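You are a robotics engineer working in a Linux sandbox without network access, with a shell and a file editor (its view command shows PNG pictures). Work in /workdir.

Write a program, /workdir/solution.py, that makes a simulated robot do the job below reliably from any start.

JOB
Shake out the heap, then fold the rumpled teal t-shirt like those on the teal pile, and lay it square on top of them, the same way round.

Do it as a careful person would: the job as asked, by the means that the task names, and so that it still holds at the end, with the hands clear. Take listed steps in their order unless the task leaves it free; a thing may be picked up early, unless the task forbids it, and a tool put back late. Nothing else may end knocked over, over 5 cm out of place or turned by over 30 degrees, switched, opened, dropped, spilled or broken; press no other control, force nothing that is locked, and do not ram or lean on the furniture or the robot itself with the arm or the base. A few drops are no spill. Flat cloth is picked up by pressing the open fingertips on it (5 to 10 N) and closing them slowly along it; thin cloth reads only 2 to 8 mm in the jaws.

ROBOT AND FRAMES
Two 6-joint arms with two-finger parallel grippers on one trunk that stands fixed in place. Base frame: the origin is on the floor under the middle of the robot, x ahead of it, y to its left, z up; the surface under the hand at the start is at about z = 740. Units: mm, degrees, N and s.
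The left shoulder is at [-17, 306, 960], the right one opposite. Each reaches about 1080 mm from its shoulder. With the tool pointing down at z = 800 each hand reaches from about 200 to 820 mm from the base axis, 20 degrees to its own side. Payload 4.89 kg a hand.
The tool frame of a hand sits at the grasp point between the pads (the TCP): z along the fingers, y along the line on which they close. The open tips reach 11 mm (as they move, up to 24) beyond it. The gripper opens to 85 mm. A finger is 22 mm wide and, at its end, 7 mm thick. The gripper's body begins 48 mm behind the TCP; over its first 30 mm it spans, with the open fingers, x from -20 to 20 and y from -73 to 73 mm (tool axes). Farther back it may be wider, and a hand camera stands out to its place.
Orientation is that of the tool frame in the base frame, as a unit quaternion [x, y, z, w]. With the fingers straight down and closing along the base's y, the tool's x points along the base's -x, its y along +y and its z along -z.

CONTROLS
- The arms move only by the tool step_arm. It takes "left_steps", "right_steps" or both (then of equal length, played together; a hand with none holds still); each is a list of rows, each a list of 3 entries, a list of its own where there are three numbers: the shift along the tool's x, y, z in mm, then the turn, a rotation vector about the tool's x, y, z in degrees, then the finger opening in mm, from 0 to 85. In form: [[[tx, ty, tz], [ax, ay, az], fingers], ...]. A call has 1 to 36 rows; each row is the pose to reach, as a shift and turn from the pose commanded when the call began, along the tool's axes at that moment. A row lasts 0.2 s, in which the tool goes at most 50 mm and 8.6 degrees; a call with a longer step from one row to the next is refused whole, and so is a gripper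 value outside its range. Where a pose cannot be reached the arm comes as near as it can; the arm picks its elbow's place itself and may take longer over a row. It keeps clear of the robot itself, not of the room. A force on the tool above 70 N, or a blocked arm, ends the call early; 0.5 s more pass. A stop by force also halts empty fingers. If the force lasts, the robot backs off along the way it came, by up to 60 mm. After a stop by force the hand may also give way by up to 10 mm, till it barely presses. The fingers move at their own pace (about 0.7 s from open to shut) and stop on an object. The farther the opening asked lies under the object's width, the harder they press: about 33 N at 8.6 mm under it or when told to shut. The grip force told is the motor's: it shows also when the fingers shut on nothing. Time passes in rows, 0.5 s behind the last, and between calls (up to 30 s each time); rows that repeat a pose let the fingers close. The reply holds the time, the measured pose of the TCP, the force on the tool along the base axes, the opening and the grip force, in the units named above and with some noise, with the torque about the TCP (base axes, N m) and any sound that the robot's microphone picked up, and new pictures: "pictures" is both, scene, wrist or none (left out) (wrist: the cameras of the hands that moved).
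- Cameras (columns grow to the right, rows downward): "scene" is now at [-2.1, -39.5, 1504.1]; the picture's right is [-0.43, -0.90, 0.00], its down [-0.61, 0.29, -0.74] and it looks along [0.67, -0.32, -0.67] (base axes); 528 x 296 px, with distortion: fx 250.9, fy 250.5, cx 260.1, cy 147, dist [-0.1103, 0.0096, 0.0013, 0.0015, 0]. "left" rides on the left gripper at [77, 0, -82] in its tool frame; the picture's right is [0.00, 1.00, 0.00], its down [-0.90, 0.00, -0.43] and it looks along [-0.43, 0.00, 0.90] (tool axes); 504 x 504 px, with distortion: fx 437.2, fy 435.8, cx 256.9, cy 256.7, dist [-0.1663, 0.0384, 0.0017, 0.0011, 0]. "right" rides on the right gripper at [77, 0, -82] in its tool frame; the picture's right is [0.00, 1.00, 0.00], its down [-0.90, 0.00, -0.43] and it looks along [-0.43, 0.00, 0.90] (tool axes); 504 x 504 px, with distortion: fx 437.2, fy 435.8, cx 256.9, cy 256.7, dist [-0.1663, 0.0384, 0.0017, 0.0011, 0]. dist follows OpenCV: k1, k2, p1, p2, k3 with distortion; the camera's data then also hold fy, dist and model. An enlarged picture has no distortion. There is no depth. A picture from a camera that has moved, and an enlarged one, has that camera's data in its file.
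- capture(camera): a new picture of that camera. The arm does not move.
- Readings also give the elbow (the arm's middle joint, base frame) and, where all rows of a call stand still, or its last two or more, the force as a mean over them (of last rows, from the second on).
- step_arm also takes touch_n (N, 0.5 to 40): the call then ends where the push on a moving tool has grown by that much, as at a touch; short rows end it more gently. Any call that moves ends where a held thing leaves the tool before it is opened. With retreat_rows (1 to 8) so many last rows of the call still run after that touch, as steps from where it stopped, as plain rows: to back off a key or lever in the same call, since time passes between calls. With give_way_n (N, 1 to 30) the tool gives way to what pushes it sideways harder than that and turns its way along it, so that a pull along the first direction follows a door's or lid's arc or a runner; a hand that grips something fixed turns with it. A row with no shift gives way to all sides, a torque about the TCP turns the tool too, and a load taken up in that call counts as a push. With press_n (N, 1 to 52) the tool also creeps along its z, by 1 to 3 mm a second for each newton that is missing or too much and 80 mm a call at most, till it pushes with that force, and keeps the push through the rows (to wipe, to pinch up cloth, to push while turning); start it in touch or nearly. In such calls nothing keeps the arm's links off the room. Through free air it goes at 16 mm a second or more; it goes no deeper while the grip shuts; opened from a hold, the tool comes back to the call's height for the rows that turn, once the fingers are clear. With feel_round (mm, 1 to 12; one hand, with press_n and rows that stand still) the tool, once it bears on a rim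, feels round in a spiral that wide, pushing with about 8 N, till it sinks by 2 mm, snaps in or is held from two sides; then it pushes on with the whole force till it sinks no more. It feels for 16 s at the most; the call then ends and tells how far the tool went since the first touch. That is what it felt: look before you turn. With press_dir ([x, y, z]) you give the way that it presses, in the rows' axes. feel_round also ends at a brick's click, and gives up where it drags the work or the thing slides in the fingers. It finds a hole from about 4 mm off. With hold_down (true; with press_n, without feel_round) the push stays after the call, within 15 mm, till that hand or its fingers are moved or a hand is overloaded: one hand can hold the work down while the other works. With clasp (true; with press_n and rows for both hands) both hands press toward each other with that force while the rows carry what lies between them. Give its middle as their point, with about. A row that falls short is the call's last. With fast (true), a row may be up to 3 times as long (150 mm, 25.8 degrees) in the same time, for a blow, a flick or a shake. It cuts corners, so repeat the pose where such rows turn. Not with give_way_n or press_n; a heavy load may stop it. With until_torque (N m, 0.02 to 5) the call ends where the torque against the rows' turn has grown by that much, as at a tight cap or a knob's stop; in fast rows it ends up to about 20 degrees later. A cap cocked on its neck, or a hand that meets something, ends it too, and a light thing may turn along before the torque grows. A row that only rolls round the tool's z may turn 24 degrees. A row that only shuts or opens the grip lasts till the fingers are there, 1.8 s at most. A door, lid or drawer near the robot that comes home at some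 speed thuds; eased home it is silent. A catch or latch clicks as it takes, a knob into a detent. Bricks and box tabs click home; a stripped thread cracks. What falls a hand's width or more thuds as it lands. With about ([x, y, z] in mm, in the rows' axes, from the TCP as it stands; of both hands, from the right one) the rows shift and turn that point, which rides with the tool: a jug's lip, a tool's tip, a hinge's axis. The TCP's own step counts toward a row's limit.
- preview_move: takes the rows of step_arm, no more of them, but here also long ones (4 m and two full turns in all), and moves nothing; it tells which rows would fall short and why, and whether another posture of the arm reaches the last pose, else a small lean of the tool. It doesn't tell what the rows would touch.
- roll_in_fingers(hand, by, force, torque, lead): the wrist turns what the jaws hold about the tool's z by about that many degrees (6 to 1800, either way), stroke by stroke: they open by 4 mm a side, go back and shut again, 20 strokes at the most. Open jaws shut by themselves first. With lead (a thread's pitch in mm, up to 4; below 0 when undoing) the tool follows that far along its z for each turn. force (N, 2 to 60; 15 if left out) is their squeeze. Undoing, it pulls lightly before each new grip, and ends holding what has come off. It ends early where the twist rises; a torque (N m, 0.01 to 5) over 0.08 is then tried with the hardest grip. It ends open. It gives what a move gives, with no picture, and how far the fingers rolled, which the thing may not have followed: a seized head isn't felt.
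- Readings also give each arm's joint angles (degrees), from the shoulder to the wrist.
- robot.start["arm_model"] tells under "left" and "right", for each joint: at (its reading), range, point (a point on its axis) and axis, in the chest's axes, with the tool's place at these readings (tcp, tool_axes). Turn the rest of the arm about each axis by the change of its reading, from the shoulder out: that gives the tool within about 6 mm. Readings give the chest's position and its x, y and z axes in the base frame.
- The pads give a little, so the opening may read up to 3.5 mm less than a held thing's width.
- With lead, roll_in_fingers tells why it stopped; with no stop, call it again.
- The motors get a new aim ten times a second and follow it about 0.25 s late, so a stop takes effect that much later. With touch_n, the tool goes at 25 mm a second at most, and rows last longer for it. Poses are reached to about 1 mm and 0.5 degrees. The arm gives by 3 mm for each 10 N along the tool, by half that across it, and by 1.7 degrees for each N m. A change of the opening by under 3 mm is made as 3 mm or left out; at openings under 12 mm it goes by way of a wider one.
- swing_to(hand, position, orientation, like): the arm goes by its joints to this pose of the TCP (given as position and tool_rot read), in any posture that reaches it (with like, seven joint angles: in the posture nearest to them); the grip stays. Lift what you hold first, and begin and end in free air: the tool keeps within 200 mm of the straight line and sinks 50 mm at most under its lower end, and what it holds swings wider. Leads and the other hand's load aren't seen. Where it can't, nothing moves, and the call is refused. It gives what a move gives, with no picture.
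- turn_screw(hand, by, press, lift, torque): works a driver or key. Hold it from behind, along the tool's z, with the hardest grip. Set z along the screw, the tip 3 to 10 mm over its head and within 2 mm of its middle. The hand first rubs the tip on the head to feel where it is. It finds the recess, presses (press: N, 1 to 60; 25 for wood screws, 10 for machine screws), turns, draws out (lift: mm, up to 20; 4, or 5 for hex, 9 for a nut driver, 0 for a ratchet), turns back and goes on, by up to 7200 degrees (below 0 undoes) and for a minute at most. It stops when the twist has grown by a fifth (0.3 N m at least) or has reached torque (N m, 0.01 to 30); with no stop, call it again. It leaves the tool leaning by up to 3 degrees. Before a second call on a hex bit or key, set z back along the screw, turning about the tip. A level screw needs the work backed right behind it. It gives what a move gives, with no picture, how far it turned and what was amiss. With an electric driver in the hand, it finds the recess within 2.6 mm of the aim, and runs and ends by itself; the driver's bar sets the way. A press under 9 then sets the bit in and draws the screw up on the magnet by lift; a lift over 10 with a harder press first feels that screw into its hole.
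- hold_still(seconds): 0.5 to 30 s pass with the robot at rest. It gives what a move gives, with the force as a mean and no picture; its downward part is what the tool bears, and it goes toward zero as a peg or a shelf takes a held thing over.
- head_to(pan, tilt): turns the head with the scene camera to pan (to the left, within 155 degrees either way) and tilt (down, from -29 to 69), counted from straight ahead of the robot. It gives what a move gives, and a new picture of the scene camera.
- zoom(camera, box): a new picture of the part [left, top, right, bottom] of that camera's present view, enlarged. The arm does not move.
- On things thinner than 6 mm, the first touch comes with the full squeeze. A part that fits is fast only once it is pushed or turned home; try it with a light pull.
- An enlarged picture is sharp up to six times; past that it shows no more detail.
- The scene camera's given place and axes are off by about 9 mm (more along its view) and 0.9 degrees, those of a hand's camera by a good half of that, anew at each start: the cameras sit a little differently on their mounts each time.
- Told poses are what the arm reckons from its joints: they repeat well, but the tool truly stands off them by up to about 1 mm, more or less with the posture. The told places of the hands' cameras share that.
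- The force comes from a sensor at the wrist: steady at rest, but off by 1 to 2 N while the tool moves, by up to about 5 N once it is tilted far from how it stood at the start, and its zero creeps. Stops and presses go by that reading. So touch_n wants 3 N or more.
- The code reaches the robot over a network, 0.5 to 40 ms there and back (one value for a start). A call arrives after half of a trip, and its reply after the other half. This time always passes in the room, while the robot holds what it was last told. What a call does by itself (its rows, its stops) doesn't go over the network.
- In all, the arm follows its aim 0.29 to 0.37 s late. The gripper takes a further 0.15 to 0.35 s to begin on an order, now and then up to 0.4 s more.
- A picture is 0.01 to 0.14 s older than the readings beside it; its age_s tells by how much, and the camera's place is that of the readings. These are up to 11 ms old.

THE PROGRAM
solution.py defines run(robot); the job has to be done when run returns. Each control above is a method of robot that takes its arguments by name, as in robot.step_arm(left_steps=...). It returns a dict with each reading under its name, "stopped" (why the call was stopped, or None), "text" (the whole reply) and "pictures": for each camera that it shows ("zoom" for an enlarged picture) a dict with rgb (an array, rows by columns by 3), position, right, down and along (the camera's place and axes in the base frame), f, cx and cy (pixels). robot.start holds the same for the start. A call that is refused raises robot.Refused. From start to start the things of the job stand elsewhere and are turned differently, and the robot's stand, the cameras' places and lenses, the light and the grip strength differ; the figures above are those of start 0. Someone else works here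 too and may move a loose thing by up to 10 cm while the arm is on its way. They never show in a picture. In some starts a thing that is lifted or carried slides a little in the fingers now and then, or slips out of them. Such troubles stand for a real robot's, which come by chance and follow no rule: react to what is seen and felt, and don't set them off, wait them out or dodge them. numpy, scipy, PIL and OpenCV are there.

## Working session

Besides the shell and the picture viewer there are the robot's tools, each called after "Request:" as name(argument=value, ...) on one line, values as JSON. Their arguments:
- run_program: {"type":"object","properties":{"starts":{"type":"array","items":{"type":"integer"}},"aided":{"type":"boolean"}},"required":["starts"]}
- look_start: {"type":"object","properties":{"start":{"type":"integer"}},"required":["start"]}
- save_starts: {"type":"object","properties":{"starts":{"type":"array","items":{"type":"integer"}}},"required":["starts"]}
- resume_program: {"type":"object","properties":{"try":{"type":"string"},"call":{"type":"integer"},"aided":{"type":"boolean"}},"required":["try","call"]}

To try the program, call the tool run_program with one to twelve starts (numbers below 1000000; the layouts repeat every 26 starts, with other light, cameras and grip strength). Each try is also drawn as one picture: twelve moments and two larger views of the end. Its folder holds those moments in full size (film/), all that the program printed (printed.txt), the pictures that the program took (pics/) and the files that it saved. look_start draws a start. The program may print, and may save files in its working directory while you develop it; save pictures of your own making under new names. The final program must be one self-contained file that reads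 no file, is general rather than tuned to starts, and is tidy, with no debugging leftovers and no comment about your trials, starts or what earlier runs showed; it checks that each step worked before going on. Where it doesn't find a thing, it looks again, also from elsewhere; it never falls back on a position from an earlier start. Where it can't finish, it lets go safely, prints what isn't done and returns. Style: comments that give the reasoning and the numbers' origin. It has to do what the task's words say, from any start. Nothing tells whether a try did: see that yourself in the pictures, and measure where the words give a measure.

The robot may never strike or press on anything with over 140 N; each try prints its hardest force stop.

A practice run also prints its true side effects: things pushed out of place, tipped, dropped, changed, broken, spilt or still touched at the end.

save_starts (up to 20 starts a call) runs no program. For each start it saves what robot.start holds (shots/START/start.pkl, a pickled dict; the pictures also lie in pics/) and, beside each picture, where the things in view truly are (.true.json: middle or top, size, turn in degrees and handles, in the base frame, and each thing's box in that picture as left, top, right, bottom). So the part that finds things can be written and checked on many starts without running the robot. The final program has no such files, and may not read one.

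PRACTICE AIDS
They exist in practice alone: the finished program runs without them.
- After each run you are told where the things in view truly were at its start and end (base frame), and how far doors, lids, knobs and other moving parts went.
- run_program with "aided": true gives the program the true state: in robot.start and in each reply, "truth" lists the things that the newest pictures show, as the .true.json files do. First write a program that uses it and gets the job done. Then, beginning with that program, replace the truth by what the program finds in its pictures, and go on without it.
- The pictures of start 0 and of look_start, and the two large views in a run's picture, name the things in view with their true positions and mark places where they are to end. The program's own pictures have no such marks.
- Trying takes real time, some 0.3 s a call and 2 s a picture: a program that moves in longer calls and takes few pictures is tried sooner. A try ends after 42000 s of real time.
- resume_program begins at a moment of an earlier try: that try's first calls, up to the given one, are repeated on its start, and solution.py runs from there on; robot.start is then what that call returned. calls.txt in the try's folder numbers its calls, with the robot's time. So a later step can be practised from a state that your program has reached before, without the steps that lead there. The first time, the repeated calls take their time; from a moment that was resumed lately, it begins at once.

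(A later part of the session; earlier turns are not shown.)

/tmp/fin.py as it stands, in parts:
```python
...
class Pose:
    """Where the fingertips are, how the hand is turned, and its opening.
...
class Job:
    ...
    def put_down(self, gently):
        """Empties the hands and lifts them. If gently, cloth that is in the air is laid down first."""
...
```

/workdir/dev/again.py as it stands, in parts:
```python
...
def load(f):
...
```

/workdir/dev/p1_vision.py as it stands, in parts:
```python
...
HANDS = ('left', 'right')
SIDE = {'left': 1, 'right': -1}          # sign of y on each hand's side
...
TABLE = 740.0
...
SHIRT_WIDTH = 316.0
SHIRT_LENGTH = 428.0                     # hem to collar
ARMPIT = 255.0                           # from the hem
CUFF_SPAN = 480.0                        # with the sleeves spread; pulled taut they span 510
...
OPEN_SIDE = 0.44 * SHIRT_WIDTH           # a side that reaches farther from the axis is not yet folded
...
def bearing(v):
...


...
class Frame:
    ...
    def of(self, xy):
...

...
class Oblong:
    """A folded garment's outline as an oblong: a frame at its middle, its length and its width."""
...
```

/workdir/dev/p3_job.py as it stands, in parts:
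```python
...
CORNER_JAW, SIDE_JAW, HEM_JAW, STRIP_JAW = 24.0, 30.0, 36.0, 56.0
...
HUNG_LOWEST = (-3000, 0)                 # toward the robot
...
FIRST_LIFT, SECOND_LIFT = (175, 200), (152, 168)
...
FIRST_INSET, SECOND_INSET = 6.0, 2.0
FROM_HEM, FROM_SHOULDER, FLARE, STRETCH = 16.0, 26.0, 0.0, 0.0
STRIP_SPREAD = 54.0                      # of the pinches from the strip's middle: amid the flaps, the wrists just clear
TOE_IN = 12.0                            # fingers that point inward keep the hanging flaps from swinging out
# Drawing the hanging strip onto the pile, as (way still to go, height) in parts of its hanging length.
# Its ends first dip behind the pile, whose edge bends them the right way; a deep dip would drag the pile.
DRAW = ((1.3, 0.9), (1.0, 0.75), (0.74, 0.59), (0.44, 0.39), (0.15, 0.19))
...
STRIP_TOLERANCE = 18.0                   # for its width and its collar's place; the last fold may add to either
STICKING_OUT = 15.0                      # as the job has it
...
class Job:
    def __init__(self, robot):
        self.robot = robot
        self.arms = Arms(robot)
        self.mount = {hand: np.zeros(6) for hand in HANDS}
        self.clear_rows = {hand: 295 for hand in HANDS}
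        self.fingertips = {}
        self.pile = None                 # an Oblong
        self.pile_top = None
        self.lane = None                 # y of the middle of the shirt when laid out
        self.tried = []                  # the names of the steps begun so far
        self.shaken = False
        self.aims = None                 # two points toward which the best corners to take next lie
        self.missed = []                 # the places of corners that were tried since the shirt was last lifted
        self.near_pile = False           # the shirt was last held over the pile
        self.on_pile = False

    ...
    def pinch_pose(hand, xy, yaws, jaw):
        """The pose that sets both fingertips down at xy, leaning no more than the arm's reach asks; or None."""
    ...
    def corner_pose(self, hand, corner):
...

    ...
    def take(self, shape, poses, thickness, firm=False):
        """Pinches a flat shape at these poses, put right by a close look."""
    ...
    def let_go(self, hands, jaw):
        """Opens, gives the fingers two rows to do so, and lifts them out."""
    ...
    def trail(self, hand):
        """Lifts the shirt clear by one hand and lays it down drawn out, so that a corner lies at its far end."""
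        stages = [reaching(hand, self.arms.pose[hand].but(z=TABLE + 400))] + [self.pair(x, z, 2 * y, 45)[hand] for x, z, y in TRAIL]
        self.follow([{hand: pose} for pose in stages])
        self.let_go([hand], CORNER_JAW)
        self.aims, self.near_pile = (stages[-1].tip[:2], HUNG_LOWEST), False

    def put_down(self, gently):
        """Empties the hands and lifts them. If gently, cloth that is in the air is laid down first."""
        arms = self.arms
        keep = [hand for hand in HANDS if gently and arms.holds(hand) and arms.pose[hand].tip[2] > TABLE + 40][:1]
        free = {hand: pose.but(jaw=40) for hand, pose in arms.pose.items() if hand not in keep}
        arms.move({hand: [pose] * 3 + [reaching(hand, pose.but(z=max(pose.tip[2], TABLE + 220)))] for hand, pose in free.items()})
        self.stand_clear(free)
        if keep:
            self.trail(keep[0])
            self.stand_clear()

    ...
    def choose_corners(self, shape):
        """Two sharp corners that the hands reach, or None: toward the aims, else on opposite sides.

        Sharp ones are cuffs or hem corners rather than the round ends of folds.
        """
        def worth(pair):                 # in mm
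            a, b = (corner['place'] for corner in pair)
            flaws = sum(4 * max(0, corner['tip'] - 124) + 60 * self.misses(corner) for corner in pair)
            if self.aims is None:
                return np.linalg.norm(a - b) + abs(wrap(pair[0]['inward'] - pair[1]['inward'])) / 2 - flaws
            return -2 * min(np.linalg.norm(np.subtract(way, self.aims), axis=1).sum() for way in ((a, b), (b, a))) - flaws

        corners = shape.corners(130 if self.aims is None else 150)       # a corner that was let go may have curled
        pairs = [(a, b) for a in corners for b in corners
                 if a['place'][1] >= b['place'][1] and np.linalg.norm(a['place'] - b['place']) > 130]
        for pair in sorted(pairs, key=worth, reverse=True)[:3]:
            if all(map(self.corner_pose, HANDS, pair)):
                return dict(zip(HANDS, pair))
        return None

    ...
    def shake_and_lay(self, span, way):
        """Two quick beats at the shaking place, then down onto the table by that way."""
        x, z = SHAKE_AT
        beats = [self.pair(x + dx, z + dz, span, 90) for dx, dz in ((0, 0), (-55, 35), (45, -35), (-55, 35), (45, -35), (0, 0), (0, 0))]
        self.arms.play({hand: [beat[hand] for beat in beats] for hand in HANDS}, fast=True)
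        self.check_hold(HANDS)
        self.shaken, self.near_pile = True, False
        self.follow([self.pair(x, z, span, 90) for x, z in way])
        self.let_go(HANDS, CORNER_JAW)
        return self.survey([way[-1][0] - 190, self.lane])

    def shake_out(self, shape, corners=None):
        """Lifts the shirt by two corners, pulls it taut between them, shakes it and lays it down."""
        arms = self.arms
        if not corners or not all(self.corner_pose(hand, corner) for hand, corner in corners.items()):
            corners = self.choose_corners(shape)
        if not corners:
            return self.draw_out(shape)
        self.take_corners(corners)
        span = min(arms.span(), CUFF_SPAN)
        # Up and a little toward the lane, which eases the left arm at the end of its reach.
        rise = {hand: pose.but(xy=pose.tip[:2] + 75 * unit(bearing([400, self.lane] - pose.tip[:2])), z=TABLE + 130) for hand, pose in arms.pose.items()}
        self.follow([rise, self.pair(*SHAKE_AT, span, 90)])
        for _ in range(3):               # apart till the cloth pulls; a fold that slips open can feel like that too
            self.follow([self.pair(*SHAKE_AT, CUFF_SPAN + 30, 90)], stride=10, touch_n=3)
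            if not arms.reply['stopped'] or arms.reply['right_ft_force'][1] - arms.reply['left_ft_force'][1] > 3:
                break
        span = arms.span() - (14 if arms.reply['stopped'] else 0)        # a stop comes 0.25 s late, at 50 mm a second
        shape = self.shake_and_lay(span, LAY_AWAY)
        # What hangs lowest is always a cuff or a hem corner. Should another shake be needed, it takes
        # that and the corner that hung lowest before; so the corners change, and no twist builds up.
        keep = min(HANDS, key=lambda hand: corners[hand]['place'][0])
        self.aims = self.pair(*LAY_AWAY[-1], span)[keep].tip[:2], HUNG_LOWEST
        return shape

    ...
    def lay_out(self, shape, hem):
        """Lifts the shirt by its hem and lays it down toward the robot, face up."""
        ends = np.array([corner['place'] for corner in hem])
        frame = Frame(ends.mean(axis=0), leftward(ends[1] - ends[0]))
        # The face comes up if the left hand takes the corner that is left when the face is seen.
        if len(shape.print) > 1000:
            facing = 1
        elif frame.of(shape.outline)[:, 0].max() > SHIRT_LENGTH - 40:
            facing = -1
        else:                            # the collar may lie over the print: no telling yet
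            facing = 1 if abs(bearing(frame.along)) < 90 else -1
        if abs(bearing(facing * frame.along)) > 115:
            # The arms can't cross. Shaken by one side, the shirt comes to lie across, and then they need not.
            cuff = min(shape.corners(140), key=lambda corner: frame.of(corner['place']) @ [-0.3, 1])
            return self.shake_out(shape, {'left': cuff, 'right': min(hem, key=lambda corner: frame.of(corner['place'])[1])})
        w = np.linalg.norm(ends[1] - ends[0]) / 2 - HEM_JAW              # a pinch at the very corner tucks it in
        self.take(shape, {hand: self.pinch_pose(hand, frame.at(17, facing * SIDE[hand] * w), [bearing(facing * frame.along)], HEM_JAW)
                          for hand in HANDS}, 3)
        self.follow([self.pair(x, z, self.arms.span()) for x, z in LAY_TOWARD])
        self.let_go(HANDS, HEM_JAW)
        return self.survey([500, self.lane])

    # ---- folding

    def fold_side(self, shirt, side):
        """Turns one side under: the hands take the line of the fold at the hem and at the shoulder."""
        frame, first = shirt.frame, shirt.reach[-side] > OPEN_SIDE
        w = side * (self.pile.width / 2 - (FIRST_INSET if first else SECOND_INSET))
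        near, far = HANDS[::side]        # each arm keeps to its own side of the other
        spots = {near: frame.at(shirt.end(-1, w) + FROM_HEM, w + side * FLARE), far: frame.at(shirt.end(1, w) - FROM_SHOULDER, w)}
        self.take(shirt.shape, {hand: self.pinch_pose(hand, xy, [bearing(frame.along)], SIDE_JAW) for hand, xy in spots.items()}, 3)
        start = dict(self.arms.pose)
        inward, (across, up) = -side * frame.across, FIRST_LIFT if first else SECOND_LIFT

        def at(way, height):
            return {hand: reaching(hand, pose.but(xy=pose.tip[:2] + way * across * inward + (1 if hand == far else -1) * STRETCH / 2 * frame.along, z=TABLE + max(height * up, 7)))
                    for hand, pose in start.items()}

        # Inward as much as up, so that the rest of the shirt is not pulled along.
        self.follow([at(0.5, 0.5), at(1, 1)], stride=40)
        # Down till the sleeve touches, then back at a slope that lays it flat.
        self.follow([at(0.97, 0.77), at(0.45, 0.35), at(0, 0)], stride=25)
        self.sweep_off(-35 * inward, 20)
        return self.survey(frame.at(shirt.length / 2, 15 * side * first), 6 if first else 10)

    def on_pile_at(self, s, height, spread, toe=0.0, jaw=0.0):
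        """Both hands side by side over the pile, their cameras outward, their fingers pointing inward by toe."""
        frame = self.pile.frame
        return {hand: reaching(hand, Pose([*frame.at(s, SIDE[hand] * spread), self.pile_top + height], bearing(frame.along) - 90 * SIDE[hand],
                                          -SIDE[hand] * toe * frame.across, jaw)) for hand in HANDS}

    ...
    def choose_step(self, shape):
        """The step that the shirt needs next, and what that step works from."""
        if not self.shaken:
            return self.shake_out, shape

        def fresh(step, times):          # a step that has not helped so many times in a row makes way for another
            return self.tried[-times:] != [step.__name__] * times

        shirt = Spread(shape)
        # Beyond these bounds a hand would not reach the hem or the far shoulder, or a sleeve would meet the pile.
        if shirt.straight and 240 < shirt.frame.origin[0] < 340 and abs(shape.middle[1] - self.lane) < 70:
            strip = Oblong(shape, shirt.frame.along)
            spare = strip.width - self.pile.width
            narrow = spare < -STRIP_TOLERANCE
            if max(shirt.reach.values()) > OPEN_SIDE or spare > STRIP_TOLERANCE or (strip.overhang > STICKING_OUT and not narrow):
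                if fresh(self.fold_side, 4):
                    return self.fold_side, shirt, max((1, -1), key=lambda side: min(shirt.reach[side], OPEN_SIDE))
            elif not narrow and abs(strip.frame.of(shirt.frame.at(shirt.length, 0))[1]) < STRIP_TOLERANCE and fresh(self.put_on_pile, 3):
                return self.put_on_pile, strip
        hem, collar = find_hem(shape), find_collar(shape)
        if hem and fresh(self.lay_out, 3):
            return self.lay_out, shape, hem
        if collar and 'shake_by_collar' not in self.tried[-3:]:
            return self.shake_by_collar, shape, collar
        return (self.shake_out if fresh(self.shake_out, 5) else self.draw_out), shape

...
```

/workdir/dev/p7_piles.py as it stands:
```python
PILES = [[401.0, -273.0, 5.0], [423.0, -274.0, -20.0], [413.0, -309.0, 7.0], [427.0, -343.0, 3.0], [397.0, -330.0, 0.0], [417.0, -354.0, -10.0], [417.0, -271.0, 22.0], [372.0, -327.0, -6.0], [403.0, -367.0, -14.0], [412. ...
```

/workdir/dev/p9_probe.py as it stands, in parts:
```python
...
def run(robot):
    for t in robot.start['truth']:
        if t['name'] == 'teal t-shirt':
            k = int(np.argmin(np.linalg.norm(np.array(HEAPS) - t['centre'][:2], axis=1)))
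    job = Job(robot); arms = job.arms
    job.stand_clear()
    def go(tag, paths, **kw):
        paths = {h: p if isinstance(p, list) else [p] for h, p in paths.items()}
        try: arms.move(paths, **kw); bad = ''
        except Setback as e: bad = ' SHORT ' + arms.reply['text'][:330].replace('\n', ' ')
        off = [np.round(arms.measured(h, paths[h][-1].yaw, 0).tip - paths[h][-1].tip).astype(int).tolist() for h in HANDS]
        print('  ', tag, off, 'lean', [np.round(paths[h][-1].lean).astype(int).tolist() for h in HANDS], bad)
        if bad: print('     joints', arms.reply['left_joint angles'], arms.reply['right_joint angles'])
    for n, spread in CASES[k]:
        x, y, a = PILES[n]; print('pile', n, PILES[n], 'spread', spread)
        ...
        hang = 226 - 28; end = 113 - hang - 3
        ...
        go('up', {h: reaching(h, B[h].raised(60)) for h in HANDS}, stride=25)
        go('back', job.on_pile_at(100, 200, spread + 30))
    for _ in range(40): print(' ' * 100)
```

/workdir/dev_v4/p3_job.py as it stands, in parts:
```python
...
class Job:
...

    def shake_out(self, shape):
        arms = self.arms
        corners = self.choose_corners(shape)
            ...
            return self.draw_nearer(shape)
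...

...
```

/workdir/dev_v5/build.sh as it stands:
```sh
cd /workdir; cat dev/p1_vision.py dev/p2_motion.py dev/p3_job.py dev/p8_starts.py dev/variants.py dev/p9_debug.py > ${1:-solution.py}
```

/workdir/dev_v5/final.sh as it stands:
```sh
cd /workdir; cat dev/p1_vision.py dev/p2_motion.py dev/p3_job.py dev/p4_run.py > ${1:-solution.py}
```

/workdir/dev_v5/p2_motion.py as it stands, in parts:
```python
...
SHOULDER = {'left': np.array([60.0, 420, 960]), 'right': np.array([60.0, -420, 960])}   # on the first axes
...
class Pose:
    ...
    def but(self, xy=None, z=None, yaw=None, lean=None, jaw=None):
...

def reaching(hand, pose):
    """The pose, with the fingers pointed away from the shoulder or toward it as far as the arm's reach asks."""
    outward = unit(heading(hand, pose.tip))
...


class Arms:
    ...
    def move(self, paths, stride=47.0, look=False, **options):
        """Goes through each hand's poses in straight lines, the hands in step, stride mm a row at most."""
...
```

```bash
cd /workdir; cp -r dev dev_v6; python3 - <<'EOF'
import re
p = open('dev/p3_job.py').read()
def sub(a, b):
    global p
    assert p.count(a) == 1, (p.count(a), a)
    p = p.replace(a, b)

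sub("""FROM_HEM, FROM_SHOULDER, FLARE, STRETCH = 16.0, 26.0, 0.0, 0.0
""", """FROM_HEM, FROM_SHOULDER = 16.0, 26.0     # of those pinches: half the open jaws, and more where the shoulder slopes
FLARE = 4.0                              # the hem's pinch draws its corner in, so it sits this much farther out
STRETCH = 7.0                            # the hands part by this much, or the fold would sag and lie wavy
""")
sub("""TOE_IN = 12.0                            # fingers that point inward keep the hanging flaps from swinging out
""", """TOE_IN = 12.0                            # fingers that point inward keep the hanging flaps from swinging out
LEAST_TOE_IN = 5.0                       # parts the wrists by 40 mm, which they need close to the right shoulder
""")
sub("""        inward, (across, up) = -side * frame.across, FIRST_LIFT if first else SECOND_LIFT

        def at(way, height):
            return {hand: reaching(hand, pose.but(xy=pose.tip[:2] + way * across * inward + (1 if hand == far else -1) * STRETCH / 2 * frame.along, z=TABLE + max(height * up, 7)))
                    for hand, pose in start.items()}
""", """        inward, (across, up) = -side * frame.across, FIRST_LIFT if first else SECOND_LIFT
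        apart = {near: -STRETCH / 2 * frame.along, far: STRETCH / 2 * frame.along}

        def at(way, height):
            return {hand: reaching(hand, pose.but(xy=pose.tip[:2] + apart[hand] + way * across * inward, z=TABLE + max(height * up, 7)))
                    for hand, pose in start.items()}
""")
sub("def on_pile_at(self, s, height, spread, toe=0.0, jaw=0.0):", "def on_pile_at(self, s, height, spread, toe=LEAST_TOE_IN, jaw=0.0):")
sub("""        self.shaken = False
""", """        self.shaken = False
        self.laid_out = False            # by the hem, and not let hang since: no sleeve can be hidden beneath it
""")
sub("self.shaken, self.near_pile = True, False", "self.shaken, self.laid_out, self.near_pile = True, False, False")
sub("self.aims, self.near_pile = (stages[-1].tip[:2], HUNG_LOWEST), False", "self.aims, self.laid_out, self.near_pile = (stages[-1].tip[:2], HUNG_LOWEST), False, False")
sub("""        self.let_go(HANDS, HEM_JAW)
""", """        self.let_go(HANDS, HEM_JAW)
        self.laid_out = True
""")
sub("""        free = {hand: pose.but(jaw=40) for hand, pose in arms.pose.items() if hand not in keep}
        arms.move({hand: [pose] * 3 + [reaching(hand, pose.but(z=max(pose.tip[2], TABLE + 220)))] for hand, pose in free.items()})
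""", """        free = {hand: pose.but(jaw=40) for hand, pose in arms.pose.items() if hand not in keep}
        # Also a little apart: wrists that are side by side may not get past each other.
        arms.move({hand: [pose] * 3 + [reaching(hand, pose.but(xy=pose.tip[:2] + [0, 30 * SIDE[hand]], z=max(pose.tip[2], TABLE + 220)))]
                   for hand, pose in free.items()})
""")
sub("""                 if a['place'][1] >= b['place'][1] and np.linalg.norm(a['place'] - b['place']) > 130]
""", """                 if a['place'][1] >= b['place'][1] and np.linalg.norm(a['place'] - b['place']) > 130 and uncrossed(a['place'], b['place'])]
""")
sub("""    def shake_out(self, shape, corners=None):
""", """    def shake_out(self, shape):
""")
sub("""        arms = self.arms
        if not corners or not all(self.corner_pose(hand, corner) for hand, corner in corners.items()):
            corners = self.choose_corners(shape)
""", """        arms, corners = self.arms, self.choose_corners(shape)
""")
sub("""        if abs(bearing(facing * frame.along)) > 115:
            # The arms can't cross. Shaken by one side, the shirt comes to lie across, and then they need not.
            cuff = min(shape.corners(140), key=lambda corner: frame.of(corner['place']) @ [-0.3, 1])
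            return self.shake_out(shape, {'left': cuff, 'right': min(hem, key=lambda corner: frame.of(corner['place'])[1])})
        w = np.linalg.norm(ends[1] - ends[0]) / 2 - HEM_JAW              # a pinch at the very corner tucks it in
        self.take(shape, {hand: self.pinch_pose(hand, frame.at(17, facing * SIDE[hand] * w), [bearing(facing * frame.along)], HEM_JAW)
                          for hand in HANDS}, 3)
""", """        w = np.linalg.norm(ends[1] - ends[0]) / 2 - HEM_JAW              # a pinch at the very corner tucks it in
        spots = {hand: frame.at(17, facing * SIDE[hand] * w) for hand in HANDS}
        if not uncrossed(*spots.values()):
            # Shaken by the hem corner and the cuff of its nearer side, the shirt comes to lie across.
            side = -np.sign(frame.across[0])
            self.aims = frame.at(0, side * SHIRT_WIDTH / 2), frame.at((ARMPIT + SHIRT_LENGTH) / 2, side * CUFF_SPAN / 2)
            return self.shake_out(shape)
        self.take(shape, {hand: self.pinch_pose(hand, xy, [bearing(facing * frame.along)], HEM_JAW) for hand, xy in spots.items()}, 3)
""")
sub("""        if shirt.straight and 240 < shirt.frame.origin[0] < 340 and abs(shape.middle[1] - self.lane) < 70:
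            strip = Oblong(shape, shirt.frame.along)
            spare = strip.width - self.pile.width
            narrow = spare < -STRIP_TOLERANCE
            if max(shirt.reach.values()) > OPEN_SIDE or spare > STRIP_TOLERANCE or (strip.overhang > STICKING_OUT and not narrow):
                if fresh(self.fold_side, 4):
                    return self.fold_side, shirt, max((1, -1), key=lambda side: min(shirt.reach[side], OPEN_SIDE))
            elif not narrow and abs(strip.frame.of(shirt.frame.at(shirt.length, 0))[1]) < STRIP_TOLERANCE and fresh(self.put_on_pile, 3):
                return self.put_on_pile, strip
""", """        if self.laid_out and shirt.straight and 240 < shirt.frame.origin[0] < 340 and abs(shape.middle[1] - self.lane) < 70:
            strip = Oblong(shape, shirt.frame.along)
            flaw = max(abs(strip.width - self.pile.width), abs(strip.frame.of(shirt.frame.at(shirt.length, 0))[1]))
            if flaw < STRIP_TOLERANCE and strip.overhang < STICKING_OUT and fresh(self.put_on_pile, 3):
                return self.put_on_pile, strip
            # A flap narrower than the jaws' opening can't be turned under.
            if sum(shirt.reach.values()) > self.pile.width + SIDE_JAW and fresh(self.fold_side, 4):
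                return self.fold_side, shirt, max((1, -1), key=lambda side: min(shirt.reach[side], OPEN_SIDE))
""")
open('dev/p3_job.py', 'w').write(p)

p = open('dev/p2_motion.py').read()
sub('''def reaching(hand, pose):
''', '''def uncrossed(left, right):
    """True if the arms, seen from above, keep a wrist's width apart with the hands at these places."""
    a, b = (np.linspace(SHOULDER[hand][:2], xy, 40) for hand, xy in zip(HANDS, (left, right)))
    return np.linalg.norm(a[:, None] - b, axis=2).min() > 100


def reaching(hand, pose):
''')
open('dev/p2_motion.py', 'w').write(p)
EOF
cat dev/decide.py; cat dev/closing.py; cat dev/judge.py; cat dev/hems.py
```

```text
import sys,glob,pickle,types
exec(open('/tmp/fin.py').read())
np.set_printoptions(precision=0,suppress=True)
draw='-d' in sys.argv
for d in [a for a in sys.argv[1:] if a!='-d']:
    job=Job.__new__(Job); job.shaken=True; job.lane=110; job.tried=[]; job.pile=types.SimpleNamespace(width=183)
    out=[]; prev=None
    for f in sorted(glob.glob(d+'/shape*.pkl')):
        x=pickle.load(open(f,'rb')); sh=Shape(*x[:3],np.zeros(len(x[0]),bool))
        if sh.middle[1]<-150 or sh.area==prev: continue
        prev=sh.area
        o=sh.outline; top=o[o[:,0]>770]; job.last_held=[top[np.argmin(top[:,1])],top[np.argmax(top[:,1])]] if len(top)>100 else []
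        st,*a=job.choose_step(sh); name=st.__name__
        if name=='fold_side': name='fold%+d'%a[1]
        if name=='put_on_pile': name='put(%.0f)'%a[0].width
        out.append(f[-6:-4]+':'+name)
        if draw and name in('shake_out','lay_out','shake_by_collar'):
            im=cv2.imread(f.replace('shape','top').replace('.pkl','.png')); c=(o.min(0)+o.max(0))/2
            px=lambda p:(int(c[1]+290-p[1]),int(c[0]+270-p[0]))
            pts=[]
            if name=='shake_out': cs=job.choose_corners(sh); pts=[q['place'] for q in cs.values()] if cs else []
            if name=='lay_out': pts=[q['place'] for q in a[1]]
            if name=='shake_by_collar': pts=[a[1].at(-24,w) for w in (57,-57)]
            for q,col in zip(pts,((0,0,255),(255,0,255))): cv2.circle(im,px(q),12,col,3)
            cv2.putText(im,name,(10,520),0,1.2,(0,255,255),2); cv2.imwrite('/tmp/dec/%s_%s.png'%(d[-2:],f[-6:-4]),im)
    print(d[5:],' '.join(out))
"""Does a wider closing change the corners chosen on the heap?"""
import glob,json,sys,types,os
src=open('/tmp/fin.py').read()
def mod(k):
    g={}; exec(src.replace("cv2.MORPH_CLOSE, np.ones((5, 5))","cv2.MORPH_CLOSE, cv2.getStructuringElement(cv2.MORPH_ELLIPSE,(%d,%d))"%(k,k)) if k else src,g); return g
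M={k:mod(k) for k in (0,11,15)}
import cv2,numpy as np
np.set_printoptions(precision=0,suppress=True,linewidth=200)
for d in sorted(glob.glob('/workdir/runs/01[2345]_*')):
    k=int(d.split('start')[1]); T=json.load(open(f'/workdir/shots/{k%26}/pics/000_scene.true.json'))['things'][0]
    zs=sorted(glob.glob(d+'/pics/*_zoom.json'))
    if len(zs)<2: continue
    n=int(os.path.basename(zs[1])[:3])+1; f=d+'/pics/%03d_right'%n
    if not os.path.exists(f+'.json'): continue
    pic=json.load(open(f+'.json')); pic['rgb']=cv2.imread(f+'.png')[:,:,::-1].copy(); out=[]
    own=np.array(T['own_corners'])[2:,:2]
    for kk,g in M.items():
        job=g['Job'].__new__(g['Job']); job.aims=None; job.missed=[]
        sh=g['shapes']([g['Camera'](pic,None,320)],g['around'](np.array(T['centre'][:2]),200),743)
        sh=min(sh,key=lambda s:np.linalg.norm(s.middle-T['centre'][:2])); c=job.choose_corners(sh)
        out.append([int(np.linalg.norm(own-q['place'],axis=1).min()) for q in c.values()]+[int(q['inward']) for q in c.values()] if c else None)
    print(d[-12:],out)
import sys,re,json,ast,glob,pickle,numpy as np,cv2
exec(open('/workdir/dev/p1_vision.py').read())
np.set_printoptions(precision=0,suppress=True,linewidth=200)
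def load(q):
    x=pickle.load(open(q,'rb')); return Shape(*x[:3],np.zeros(len(x[0]),bool))
for d in sys.argv[1:]:
    k=int(d.rstrip('/').split('start')[1]); L=open(d+'/printed.txt').read().split('\n')
    T=json.load(open(f'/workdir/shots/{k%26}/pics/000_scene.true.json'))['things'][1]
    f=Frame(T['centre'][:2],unit(T['yaw']+90))
    tr=[ast.literal_eval(l.split('truth',1)[1].strip()) for i,l in enumerate(L) if l.startswith('    truth')]
    if not tr: continue
    t=tr[-1]; c=f.of(np.array(t['corners'])[:,:2]); 
    if np.abs(c).max()>250: print(k,'not on pile'); continue
    g=lambda a,b:c[np.argmax(a*c[:,0]+b*c[:,1])]
    FL,FR,NL,NR=g(1,1),g(1,-1),g(-1,1),g(-1,-1)
    sh=[load(q) for q in sorted(glob.glob(d+'/shape*.pkl'))]; o=sh[-1].outline; p=f.of(o)
    prof=[np.ptp(p[np.abs(p[:,0]-s)<3,1]) for s in (-90,-45,0,45,75)]
    r=cv2.minAreaRect(o.astype(np.float32))[1]
    so=[x for x in sh if x.middle[1]>-100][-1]; ob=Oblong(so,np.array([1.,0])); q=ob.frame.of(so.outline)
    sp=[np.ptp(q[np.abs(q[:,0]-s)<3,1]) for s in (-195,-110,-10,60,120,170)]
    sn=[ob.frame.of(x['neck'][:2])[1] for x in tr if x['centre'][1]>-100][-1]
    print('%2d'%k,'FL',FL,'FR',FR,'NL',NL,'NR',NR,'w %.0f/%.0f'%(FL[1]-FR[1],NL[1]-NR[1]),'neck',f.of(t['neck'][:2]),'top %d'%t['top_z'],'| strip',np.array(sp),'neck %.0f collar %.0f print %.0f'%(sn,ob.frame.of(collar_of(so,ob.frame))[1],ob.frame.of(so.print)[:,1].mean()),'| stack',np.array(prof),np.array(sorted(r)),'%.2f'%(cv2.contourArea(o.astype(np.float32))/np.prod(r)))
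import sys,glob,pickle
exec(open('/workdir/dev/p1_vision.py').read())
for d in sys.argv[1:]:
    out=[]
    for f in sorted(glob.glob(d+'/shape*.pkl')):
        x=pickle.load(open(f,'rb')); sh=Shape(*x[:3],np.zeros(len(x[0]),bool)); h=find_hem(sh)
        if h:
            a,b=h; count=len(sh.outline); chord=b['place']-a['place']; width=np.linalg.norm(chord); between=(b['index']-a['index'])%count
            p=Frame(a['place'],chord).of(np.roll(sh.outline,-a['index'],axis=0)); sides=p[-130],p[(between+130)%count]-[width,0]
            out.append('%s:w%.0f b%.0f s%.0f,%.0f a%.0f'%(f[-6:-4],width,np.abs(p[:between,1]).max(),sides[0][0],sides[1][0],sh.area/1000))
    print(d[5:],' | '.join(out))
```

```bash
cd /workdir; cat > /tmp/cases.py <<'EOF'
PILES += [[372, -367, 22], [372, -367, -22], [372, -367, 0], [372, -242, 22], [372, -300, 22], [458, -367, 22], [360, -330, 10], [385, -380, 17]]
CASES = {0: [(7, 54)], 1: [(25, 54)], 2: [(22, 54)], 3: [(26, 54)], 4: [(27, 54)], 5: [(28, 54)], 6: [(29, 54)], 8: [(30, 54)], 9: [(31, 54)], 10: [(32, 54)], 11: [(33, 54)], 13: [(12, 54)]}
EOF
python3 - <<'EOF'
p = open('/workdir/dev/p9_probe.py').read()
p = p.replace("""        go('back', job.on_pile_at(100, 200, spread + 30))
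""", """        go('down', stages[-1])
        try: job.put_down(True); print('   put_down ok')
        except Setback as e: print('   put_down', e)
        go('view', {'left': Pose([450, 130, 1000], -70), 'right': reaching('right', Pose([*job.pile.frame.at(0, 44), 776 + 330], bearing(job.pile.frame.across), -16 * job.pile.frame.across))})
        go('over', job.on_pile_at(-77, 150, 94)); go('take', job.on_pile_at(-77, 40, 54)); go('lift', job.on_pile_at(-77 + 136, 246, 54))
""").replace("arms.reply['text'][:330].replace('\\n', ' ')", "''")
open('/workdir/dev/p9_probe.py', 'w').write(p)
EOF
cat dev/p1_vision.py dev/p2_motion.py dev/p3_job.py dev/p8_starts.py dev/p7_piles.py /tmp/cases.py dev/p9_probe.py > solution.py; python3 -m py_compile solution.py; sh dev/final.sh /tmp/fin.py
cat > dev/heaps.py <<'EOF'
"""Corner choice on the heap, old against new."""
import glob,json,sys,types,os
import cv2,numpy as np
def mod(f):
    g={}; exec(open(f).read(),g); return g
M=[mod('/tmp/old.py'),mod('/tmp/fin.py')]
for d in sorted(glob.glob('/workdir/runs/01[23456]_*')):
    k=int(d.split('start')[1]); T=json.load(open(f'/workdir/shots/{k%26}/pics/000_scene.true.json'))['things'][0]
    zs=sorted(glob.glob(d+'/pics/*_zoom.json'))
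    if len(zs)<2: continue
    n=int(os.path.basename(zs[1])[:3])+1; f=d+'/pics/%03d_right'%n
    if not os.path.exists(f+'.json'): continue
    pic=json.load(open(f+'.json')); pic['rgb']=cv2.imread(f+'.png')[:,:,::-1].copy(); out=[]
    own=np.array(T['own_corners'])[2:,:2]
    for g in M:
        job=g['Job'].__new__(g['Job']); job.aims=None; job.missed=[]
        sh=g['shapes']([g['Camera'](pic,None,320)],g['around'](np.array(T['centre'][:2]),200),743)
        sh=min(sh,key=lambda s:np.linalg.norm(s.middle-T['centre'][:2])); c=job.choose_corners(sh)
        out.append([int(np.linalg.norm(own-q['place'],axis=1).min()) for q in c.values()] if c else None)
    a,b=(np.linspace(g['SHOULDER'][h][:2],c[h]['place'],40) for h in g['HANDS'])
    print(d[-12:],k%26,out,int(np.linalg.norm(a[:,None]-b,axis=2).min()), '' if out[0]==out[1] else 'DIFF')
EOF
cat dev_v6/p1_vision.py dev_v6/p2_motion.py dev_v6/p3_job.py dev_v6/p4_run.py > /tmp/old.py; python3 dev/heaps.py | sort -k2n | awk '{print}' | head -70
```

```text
/016_start78 0 [[29, 15], [29, 15]] 217 
s/013_start0 0 [[35, 10], [35, 10]] 215 
/015_start53 1 [[14, 28], [14, 28]] 200 
s/013_start1 1 [[22, 30], [22, 30]] 206 
/015_start54 2 [[26, 19], [26, 19]] 218 
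s/013_start2 2 [[23, 21], [23, 21]] 219 
/015_start55 3 [[13, 22], [13, 22]] 221 
s/013_start3 3 [[26, 20], [26, 20]] 232 
/014_start30 4 [[23, 18], [23, 18]] 229 
/016_start82 4 [[24, 22], [24, 22]] 233 
/014_start31 5 [[25, 22], [25, 22]] 162 
/016_start83 5 [[25, 19], [25, 19]] 160 
/015_start58 6 [[23, 18], [23, 18]] 226 
s/013_start6 6 [[22, 19], [22, 19]] 225 
/014_start33 7 [[24, 19], [24, 19]] 171 
/016_start85 7 [[29, 23], [29, 23]] 173 
/015_start60 8 [[31, 17], [31, 17]] 220 
s/013_start8 8 [[31, 15], [31, 15]] 217 
/015_start61 9 [[18, 28], [18, 28]] 230 
s/013_start9 9 [[22, 16], [22, 16]] 223 
/013_start10 10 [[21, 22], [21, 22]] 195 
/015_start62 10 [[20, 27], [20, 27]] 192 
/013_start11 11 [[27, 16], [27, 16]] 210 
/015_start63 11 [[20, 29], [20, 29]] 211 
/014_start38 12 [[42, 6], [42, 6]] 155 
/016_start90 12 [[28, 20], [28, 20]] 151 
/013_start13 13 [[14, 31], [14, 31]] 234 
/015_start65 13 [[21, 24], [21, 24]] 238 
/013_start14 14 [[16, 26], [16, 26]] 192 
/015_start66 14 [[17, 21], [17, 21]] 188 
/013_start15 15 [[28, 27], [28, 27]] 212 
/016_start93 15 [[29, 21], [29, 21]] 211 
/014_start42 16 [[23, 19], [23, 19]] 155 
/016_start94 16 [[26, 26], [26, 26]] 156 
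/014_start43 17 [[35, 17], [35, 17]] 201 
/016_start95 17 [[25, 20], [25, 20]] 199 
/014_start44 18 [[27, 16], [27, 16]] 243 
/016_start96 18 [[18, 19], [18, 19]] 238 
/014_start45 19 [[34, 25], [34, 25]] 138 
/016_start97 19 [[27, 18], [27, 18]] 136 
/014_start46 20 [[20, 27], [20, 27]] 221 
/016_start98 20 [[27, 16], [27, 16]] 221 
/015_start73 21 [[28, 18], [28, 18]] 238 
/014_start48 22 [[29, 18], [29, 18]] 237 
/014_start49 23 [[32, 16], [32, 16]] 152 
/014_start50 24 [[25, 17], [25, 17]] 187 
/015_start77 25 [[22, 23], [22, 23]] 203 
016_start103 25 [[30, 19], [30, 19]] 207 
```

Request:
run_program(starts=[0,1,2,3,4,5,6,8,9,10,11,13], aided=true)

```text
start 0: the program ran to its end; ended at 28 s after 12 calls; force stops 0; side effects: none; picture: runs/018_start0/film.png
truly, at the start (base frame, mm): teal t-shirt middle [752.0, -382.0, 772.0], its own corners (two of the hem, then the upper outer ends) [[673.0, -377.0, 741.0], [746.0, -378.0, 741.0], [789.0, -486.0, 741.0], [707.0, -299.0, 741.0]], the middle of its top edge [833.0, -415.0, 745.0], 20% lying open; folded teal t-shirt middle [401.0, -273.0, 777.0], turned -85.0 degrees; folded teal t-shirt middle [403.0, -279.0, 756.0], turned -88.0 degrees; shirt board middle [401.0, -278.0, 743.0], turned -87.0 degrees
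truly, at the end (base frame, mm): teal t-shirt middle [752.0, -382.0, 772.0], its own corners (two of the hem, then the upper outer ends) [[673.0, -377.0, 741.0], [746.0, -378.0, 741.0], [789.0, -486.0, 741.0], [707.0, -299.0, 741.0]], the middle of its top edge [833.0, -415.0, 745.0], 20% lying open; folded teal t-shirt middle [401.0, -273.0, 777.0], turned -85.0 degrees; folded teal t-shirt middle [403.0, -279.0, 756.0], turned -88.0 degrees; shirt board middle [401.0, -278.0, 743.0], turned -87.0 degrees

start 1: the program ran to its end; ended at 25 s after 11 calls; force stops 0; side effects: none; picture: runs/018_start1/film.png
truly, at the start (base frame, mm): teal t-shirt middle [669.0, -367.0, 772.0], its own corners (two of the hem, then the upper outer ends) [[590.0, -372.0, 741.0], [662.0, -363.0, 741.0], [719.0, -465.0, 741.0], [613.0, -290.0, 741.0]], the middle of its top edge [753.0, -389.0, 745.0], 21% lying open; folded teal t-shirt middle [423.0, -274.0, 777.0], turned -110.0 degrees; folded teal t-shirt middle [418.0, -279.0, 756.0], turned -113.0 degrees; shirt board middle [420.0, -278.0, 743.0], turned -111.0 degrees
truly, at the end (base frame, mm): teal t-shirt middle [669.0, -367.0, 772.0], its own corners (two of the hem, then the upper outer ends) [[590.0, -372.0, 741.0], [662.0, -363.0, 741.0], [719.0, -465.0, 741.0], [613.0, -290.0, 741.0]], the middle of its top edge [753.0, -389.0, 745.0], 21% lying open; folded teal t-shirt middle [423.0, -274.0, 777.0], turned -110.0 degrees; folded teal t-shirt middle [418.0, -279.0, 756.0], turned -113.0 degrees; shirt board middle [420.0, -278.0, 743.0], turned -111.0 degrees

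start 2: the program ran to its end; ended at 30 s after 12 calls; force stops 0; side effects: none; picture: runs/018_start2/film.png
truly, at the start (base frame, mm): teal t-shirt middle [672.0, -384.0, 772.0], its own corners (two of the hem, then the upper outer ends) [[593.0, -375.0, 741.0], [665.0, -380.0, 741.0], [703.0, -490.0, 741.0], [631.0, -299.0, 741.0]], the middle of its top edge [750.0, -422.0, 745.0], 21% lying open; folded teal t-shirt middle [413.0, -309.0, 777.0], turned -83.0 degrees; folded teal t-shirt middle [415.0, -313.0, 756.0], turned -86.0 degrees; shirt board middle [412.0, -314.0, 743.0], turned -85.0 degrees
truly, at the end (base frame, mm): teal t-shirt middle [672.0, -384.0, 772.0], its own corners (two of the hem, then the upper outer ends) [[593.0, -375.0, 741.0], [665.0, -380.0, 741.0], [703.0, -490.0, 741.0], [631.0, -299.0, 741.0]], the middle of its top edge [750.0, -422.0, 745.0], 21% lying open; folded teal t-shirt middle [413.0, -309.0, 777.0], turned -83.0 degrees; folded teal t-shirt middle [415.0, -313.0, 756.0], turned -86.0 degrees; shirt board middle [412.0, -314.0, 743.0], turned -85.0 degrees

start 3: the program ran to its end; ended at 17 s after 11 calls; force stops 0; side effects: none; picture: runs/018_start3/film.png
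truly, at the start (base frame, mm): teal t-shirt middle [696.0, -459.0, 772.0], its own corners (two of the hem, then the upper outer ends) [[621.0, -433.0, 741.0], [691.0, -453.0, 741.0], [705.0, -569.0, 741.0], [674.0, -367.0, 741.0]], the middle of its top edge [765.0, -511.0, 745.0], 21% lying open; folded teal t-shirt middle [427.0, -343.0, 777.0], turned -87.0 degrees; folded teal t-shirt middle [428.0, -350.0, 756.0], turned -90.0 degrees; shirt board middle [426.0, -348.0, 743.0], turned -88.0 degrees
truly, at the end (base frame, mm): teal t-shirt middle [696.0, -459.0, 772.0], its own corners (two of the hem, then the upper outer ends) [[621.0, -433.0, 741.0], [691.0, -453.0, 741.0], [705.0, -569.0, 741.0], [674.0, -367.0, 741.0]], the middle of its top edge [765.0, -511.0, 745.0], 21% lying open; folded teal t-shirt middle [427.0, -343.0, 777.0], turned -87.0 degrees; folded teal t-shirt middle [428.0, -350.0, 756.0], turned -90.0 degrees; shirt board middle [426.0, -348.0, 743.0], turned -88.0 degrees

start 4: the program ran to its end; ended at 31 s after 12 calls; force stops 0; side effects: none; picture: runs/018_start4/film.png
truly, at the start (base frame, mm): teal t-shirt middle [746.0, -452.0, 772.0], its own corners (two of the hem, then the upper outer ends) [[672.0, -424.0, 741.0], [742.0, -446.0, 741.0], [752.0, -562.0, 741.0], [727.0, -359.0, 741.0]], the middle of its top edge [814.0, -506.0, 745.0], 21% lying open; folded teal t-shirt middle [397.0, -330.0, 777.0], turned -90.0 degrees; folded teal t-shirt middle [396.0, -340.0, 756.0], turned -93.0 degrees; shirt board middle [396.0, -335.0, 743.0], turned -92.0 degrees
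truly, at the end (base frame, mm): teal t-shirt middle [746.0, -452.0, 772.0], its own corners (two of the hem, then the upper outer ends) [[672.0, -424.0, 741.0], [742.0, -446.0, 741.0], [752.0, -562.0, 741.0], [727.0, -359.0, 741.0]], the middle of its top edge [814.0, -506.0, 745.0], 21% lying open; folded teal t-shirt middle [397.0, -330.0, 777.0], turned -90.0 degrees; folded teal t-shirt middle [396.0, -340.0, 756.0], turned -93.0 degrees; shirt board middle [396.0, -335.0, 743.0], turned -92.0 degrees

start 5: the program ran to its end; ended at 24 s after 11 calls; force stops 0; side effects: none; picture: runs/018_start5/film.png
truly, at the start (base frame, mm): teal t-shirt middle [709.0, -354.0, 772.0], its own corners (two of the hem, then the upper outer ends) [[635.0, -382.0, 741.0], [702.0, -353.0, 741.0], [785.0, -434.0, 741.0], [634.0, -297.0, 741.0]], the middle of its top edge [796.0, -352.0, 745.0], 20% lying open; folded teal t-shirt middle [417.0, -354.0, 777.0], turned -100.0 degrees; folded teal t-shirt middle [414.0, -366.0, 756.0], turned -103.0 degrees; shirt board middle [415.0, -358.0, 743.0], turned -101.0 degrees
truly, at the end (base frame, mm): teal t-shirt middle [709.0, -354.0, 772.0], its own corners (two of the hem, then the upper outer ends) [[635.0, -382.0, 741.0], [702.0, -353.0, 741.0], [785.0, -434.0, 741.0], [634.0, -297.0, 741.0]], the middle of its top edge [796.0, -352.0, 745.0], 20% lying open; folded teal t-shirt middle [417.0, -354.0, 777.0], turned -100.0 degrees; folded teal t-shirt middle [414.0, -366.0, 756.0], turned -103.0 degrees; shirt board middle [415.0, -358.0, 743.0], turned -101.0 degrees

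start 6: the program ran to its end; ended at 29 s after 12 calls; force stops 0; side effects: none; picture: runs/018_start6/film.png
truly, at the start (base frame, mm): teal t-shirt middle [724.0, -357.0, 772.0], its own corners (two of the hem, then the upper outer ends) [[645.0, -345.0, 741.0], [718.0, -352.0, 741.0], [752.0, -463.0, 741.0], [686.0, -270.0, 741.0]], the middle of its top edge [801.0, -396.0, 745.0], 21% lying open; folded teal t-shirt middle [417.0, -271.0, 777.0], turned -68.0 degrees; folded teal t-shirt middle [420.0, -278.0, 756.0], turned -71.0 degrees; shirt board middle [418.0, -276.0, 743.0], turned -70.0 degrees
truly, at the end (base frame, mm): teal t-shirt middle [724.0, -357.0, 772.0], its own corners (two of the hem, then the upper outer ends) [[645.0, -345.0, 741.0], [718.0, -352.0, 741.0], [752.0, -463.0, 741.0], [686.0, -270.0, 741.0]], the middle of its top edge [801.0, -396.0, 745.0], 21% lying open; folded teal t-shirt middle [417.0, -271.0, 777.0], turned -68.0 degrees; folded teal t-shirt middle [420.0, -278.0, 756.0], turned -71.0 degrees; shirt board middle [418.0, -276.0, 743.0], turned -70.0 degrees

start 8: the program ran to its end; ended at 25 s after 11 calls; force stops 0; side effects: none; picture: runs/018_start8/film.png
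truly, at the start (base frame, mm): teal t-shirt middle [732.0, -418.0, 772.0], its own corners (two of the hem, then the upper outer ends) [[653.0, -407.0, 741.0], [726.0, -413.0, 741.0], [762.0, -524.0, 741.0], [692.0, -332.0, 741.0]], the middle of its top edge [810.0, -456.0, 745.0], 21% lying open; folded teal t-shirt middle [403.0, -367.0, 777.0], turned -104.0 degrees; folded teal t-shirt middle [399.0, -377.0, 756.0], turned -107.0 degrees; shirt board middle [401.0, -372.0, 743.0], turned -105.0 degrees
truly, at the end (base frame, mm): teal t-shirt middle [732.0, -418.0, 772.0], its own corners (two of the hem, then the upper outer ends) [[653.0, -407.0, 741.0], [726.0, -413.0, 741.0], [762.0, -524.0, 741.0], [692.0, -332.0, 741.0]], the middle of its top edge [810.0, -456.0, 745.0], 21% lying open; folded teal t-shirt middle [403.0, -367.0, 777.0], turned -104.0 degrees; folded teal t-shirt middle [399.0, -377.0, 756.0], turned -107.0 degrees; shirt board middle [401.0, -372.0, 743.0], turned -105.0 degrees

start 9: the program ran to its end; ended at 31 s after 12 calls; force stops 0; side effects: none; picture: runs/018_start9/film.png
truly, at the start (base frame, mm): teal t-shirt middle [751.0, -403.0, 772.0], its own corners (two of the hem, then the upper outer ends) [[674.0, -386.0, 741.0], [746.0, -398.0, 741.0], [772.0, -511.0, 741.0], [719.0, -314.0, 741.0]], the middle of its top edge [826.0, -448.0, 745.0], 21% lying open; folded teal t-shirt middle [412.0, -303.0, 777.0], turned -98.0 degrees; folded teal t-shirt middle [410.0, -317.0, 756.0], turned -100.0 degrees; shirt board middle [411.0, -308.0, 743.0], turned -99.0 degrees
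truly, at the end (base frame, mm): teal t-shirt middle [751.0, -403.0, 772.0], its own corners (two of the hem, then the upper outer ends) [[674.0, -386.0, 741.0], [746.0, -398.0, 741.0], [772.0, -511.0, 741.0], [719.0, -314.0, 741.0]], the middle of its top edge [826.0, -448.0, 745.0], 21% lying open; folded teal t-shirt middle [412.0, -303.0, 777.0], turned -98.0 degrees; folded teal t-shirt middle [410.0, -317.0, 756.0], turned -100.0 degrees; shirt board middle [411.0, -308.0, 743.0], turned -99.0 degrees

start 10: the program ran to its end; ended at 23 s after 11 calls; force stops 1, the hardest at 105 N; side effects: none; picture: runs/018_start10/film.png
truly, at the start (base frame, mm): teal t-shirt middle [761.0, -390.0, 772.0], its own corners (two of the hem, then the upper outer ends) [[682.0, -396.0, 741.0], [754.0, -386.0, 741.0], [813.0, -487.0, 741.0], [704.0, -314.0, 741.0]], the middle of its top edge [845.0, -410.0, 745.0], 21% lying open; folded teal t-shirt middle [431.0, -284.0, 777.0], turned -84.0 degrees; folded teal t-shirt middle [433.0, -289.0, 756.0], turned -87.0 degrees; shirt board middle [431.0, -289.0, 743.0], turned -86.0 degrees
truly, at the end (base frame, mm): teal t-shirt middle [761.0, -390.0, 772.0], its own corners (two of the hem, then the upper outer ends) [[682.0, -396.0, 741.0], [754.0, -386.0, 741.0], [813.0, -487.0, 741.0], [704.0, -314.0, 741.0]], the middle of its top edge [845.0, -410.0, 745.0], 21% lying open; folded teal t-shirt middle [431.0, -284.0, 777.0], turned -84.0 degrees; folded teal t-shirt middle [433.0, -289.0, 756.0], turned -87.0 degrees; shirt board middle [431.0, -289.0, 743.0], turned -86.0 degrees

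start 11: the program ran to its end; ended at 20 s after 11 calls; force stops 0; side effects: none; picture: runs/018_start11/film.png
truly, at the start (base frame, mm): teal t-shirt middle [732.0, -434.0, 772.0], its own corners (two of the hem, then the upper outer ends) [[653.0, -427.0, 741.0], [726.0, -430.0, 741.0], [767.0, -539.0, 741.0], [689.0, -350.0, 741.0]], the middle of its top edge [812.0, -469.0, 745.0], 21% lying open; folded teal t-shirt middle [436.0, -293.0, 777.0], turned -84.0 degrees; folded teal t-shirt middle [438.0, -298.0, 756.0], turned -87.0 degrees; shirt board middle [435.0, -298.0, 743.0], turned -86.0 degrees
truly, at the end (base frame, mm): teal t-shirt middle [732.0, -434.0, 772.0], its own corners (two of the hem, then the upper outer ends) [[653.0, -427.0, 741.0], [726.0, -430.0, 741.0], [767.0, -539.0, 741.0], [689.0, -350.0, 741.0]], the middle of its top edge [812.0, -469.0, 745.0], 21% lying open; folded teal t-shirt middle [436.0, -293.0, 777.0], turned -84.0 degrees; folded teal t-shirt middle [438.0, -298.0, 756.0], turned -87.0 degrees; shirt board middle [435.0, -298.0, 743.0], turned -86.0 degrees

start 13: the program ran to its end; ended at 28 s after 12 calls; force stops 0; side effects: none; picture: runs/018_start13/film.png
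truly, at the start (base frame, mm): teal t-shirt middle [710.0, -346.0, 772.0], its own corners (two of the hem, then the upper outer ends) [[633.0, -328.0, 741.0], [705.0, -341.0, 741.0], [730.0, -455.0, 741.0], [679.0, -257.0, 741.0]], the middle of its top edge [784.0, -392.0, 745.0], 21% lying open; folded teal t-shirt middle [458.0, -242.0, 777.0], turned -88.0 degrees; folded teal t-shirt middle [457.0, -250.0, 756.0], turned -91.0 degrees; shirt board middle [456.0, -247.0, 743.0], turned -89.0 degrees
truly, at the end (base frame, mm): teal t-shirt middle [710.0, -346.0, 772.0], its own corners (two of the hem, then the upper outer ends) [[633.0, -328.0, 741.0], [705.0, -341.0, 741.0], [730.0, -455.0, 741.0], [679.0, -257.0, 741.0]], the middle of its top edge [784.0, -392.0, 745.0], 21% lying open; folded teal t-shirt middle [458.0, -242.0, 777.0], turned -88.0 degrees; folded teal t-shirt middle [457.0, -250.0, 756.0], turned -91.0 degrees; shirt board middle [456.0, -247.0, 743.0], turned -89.0 degrees
```

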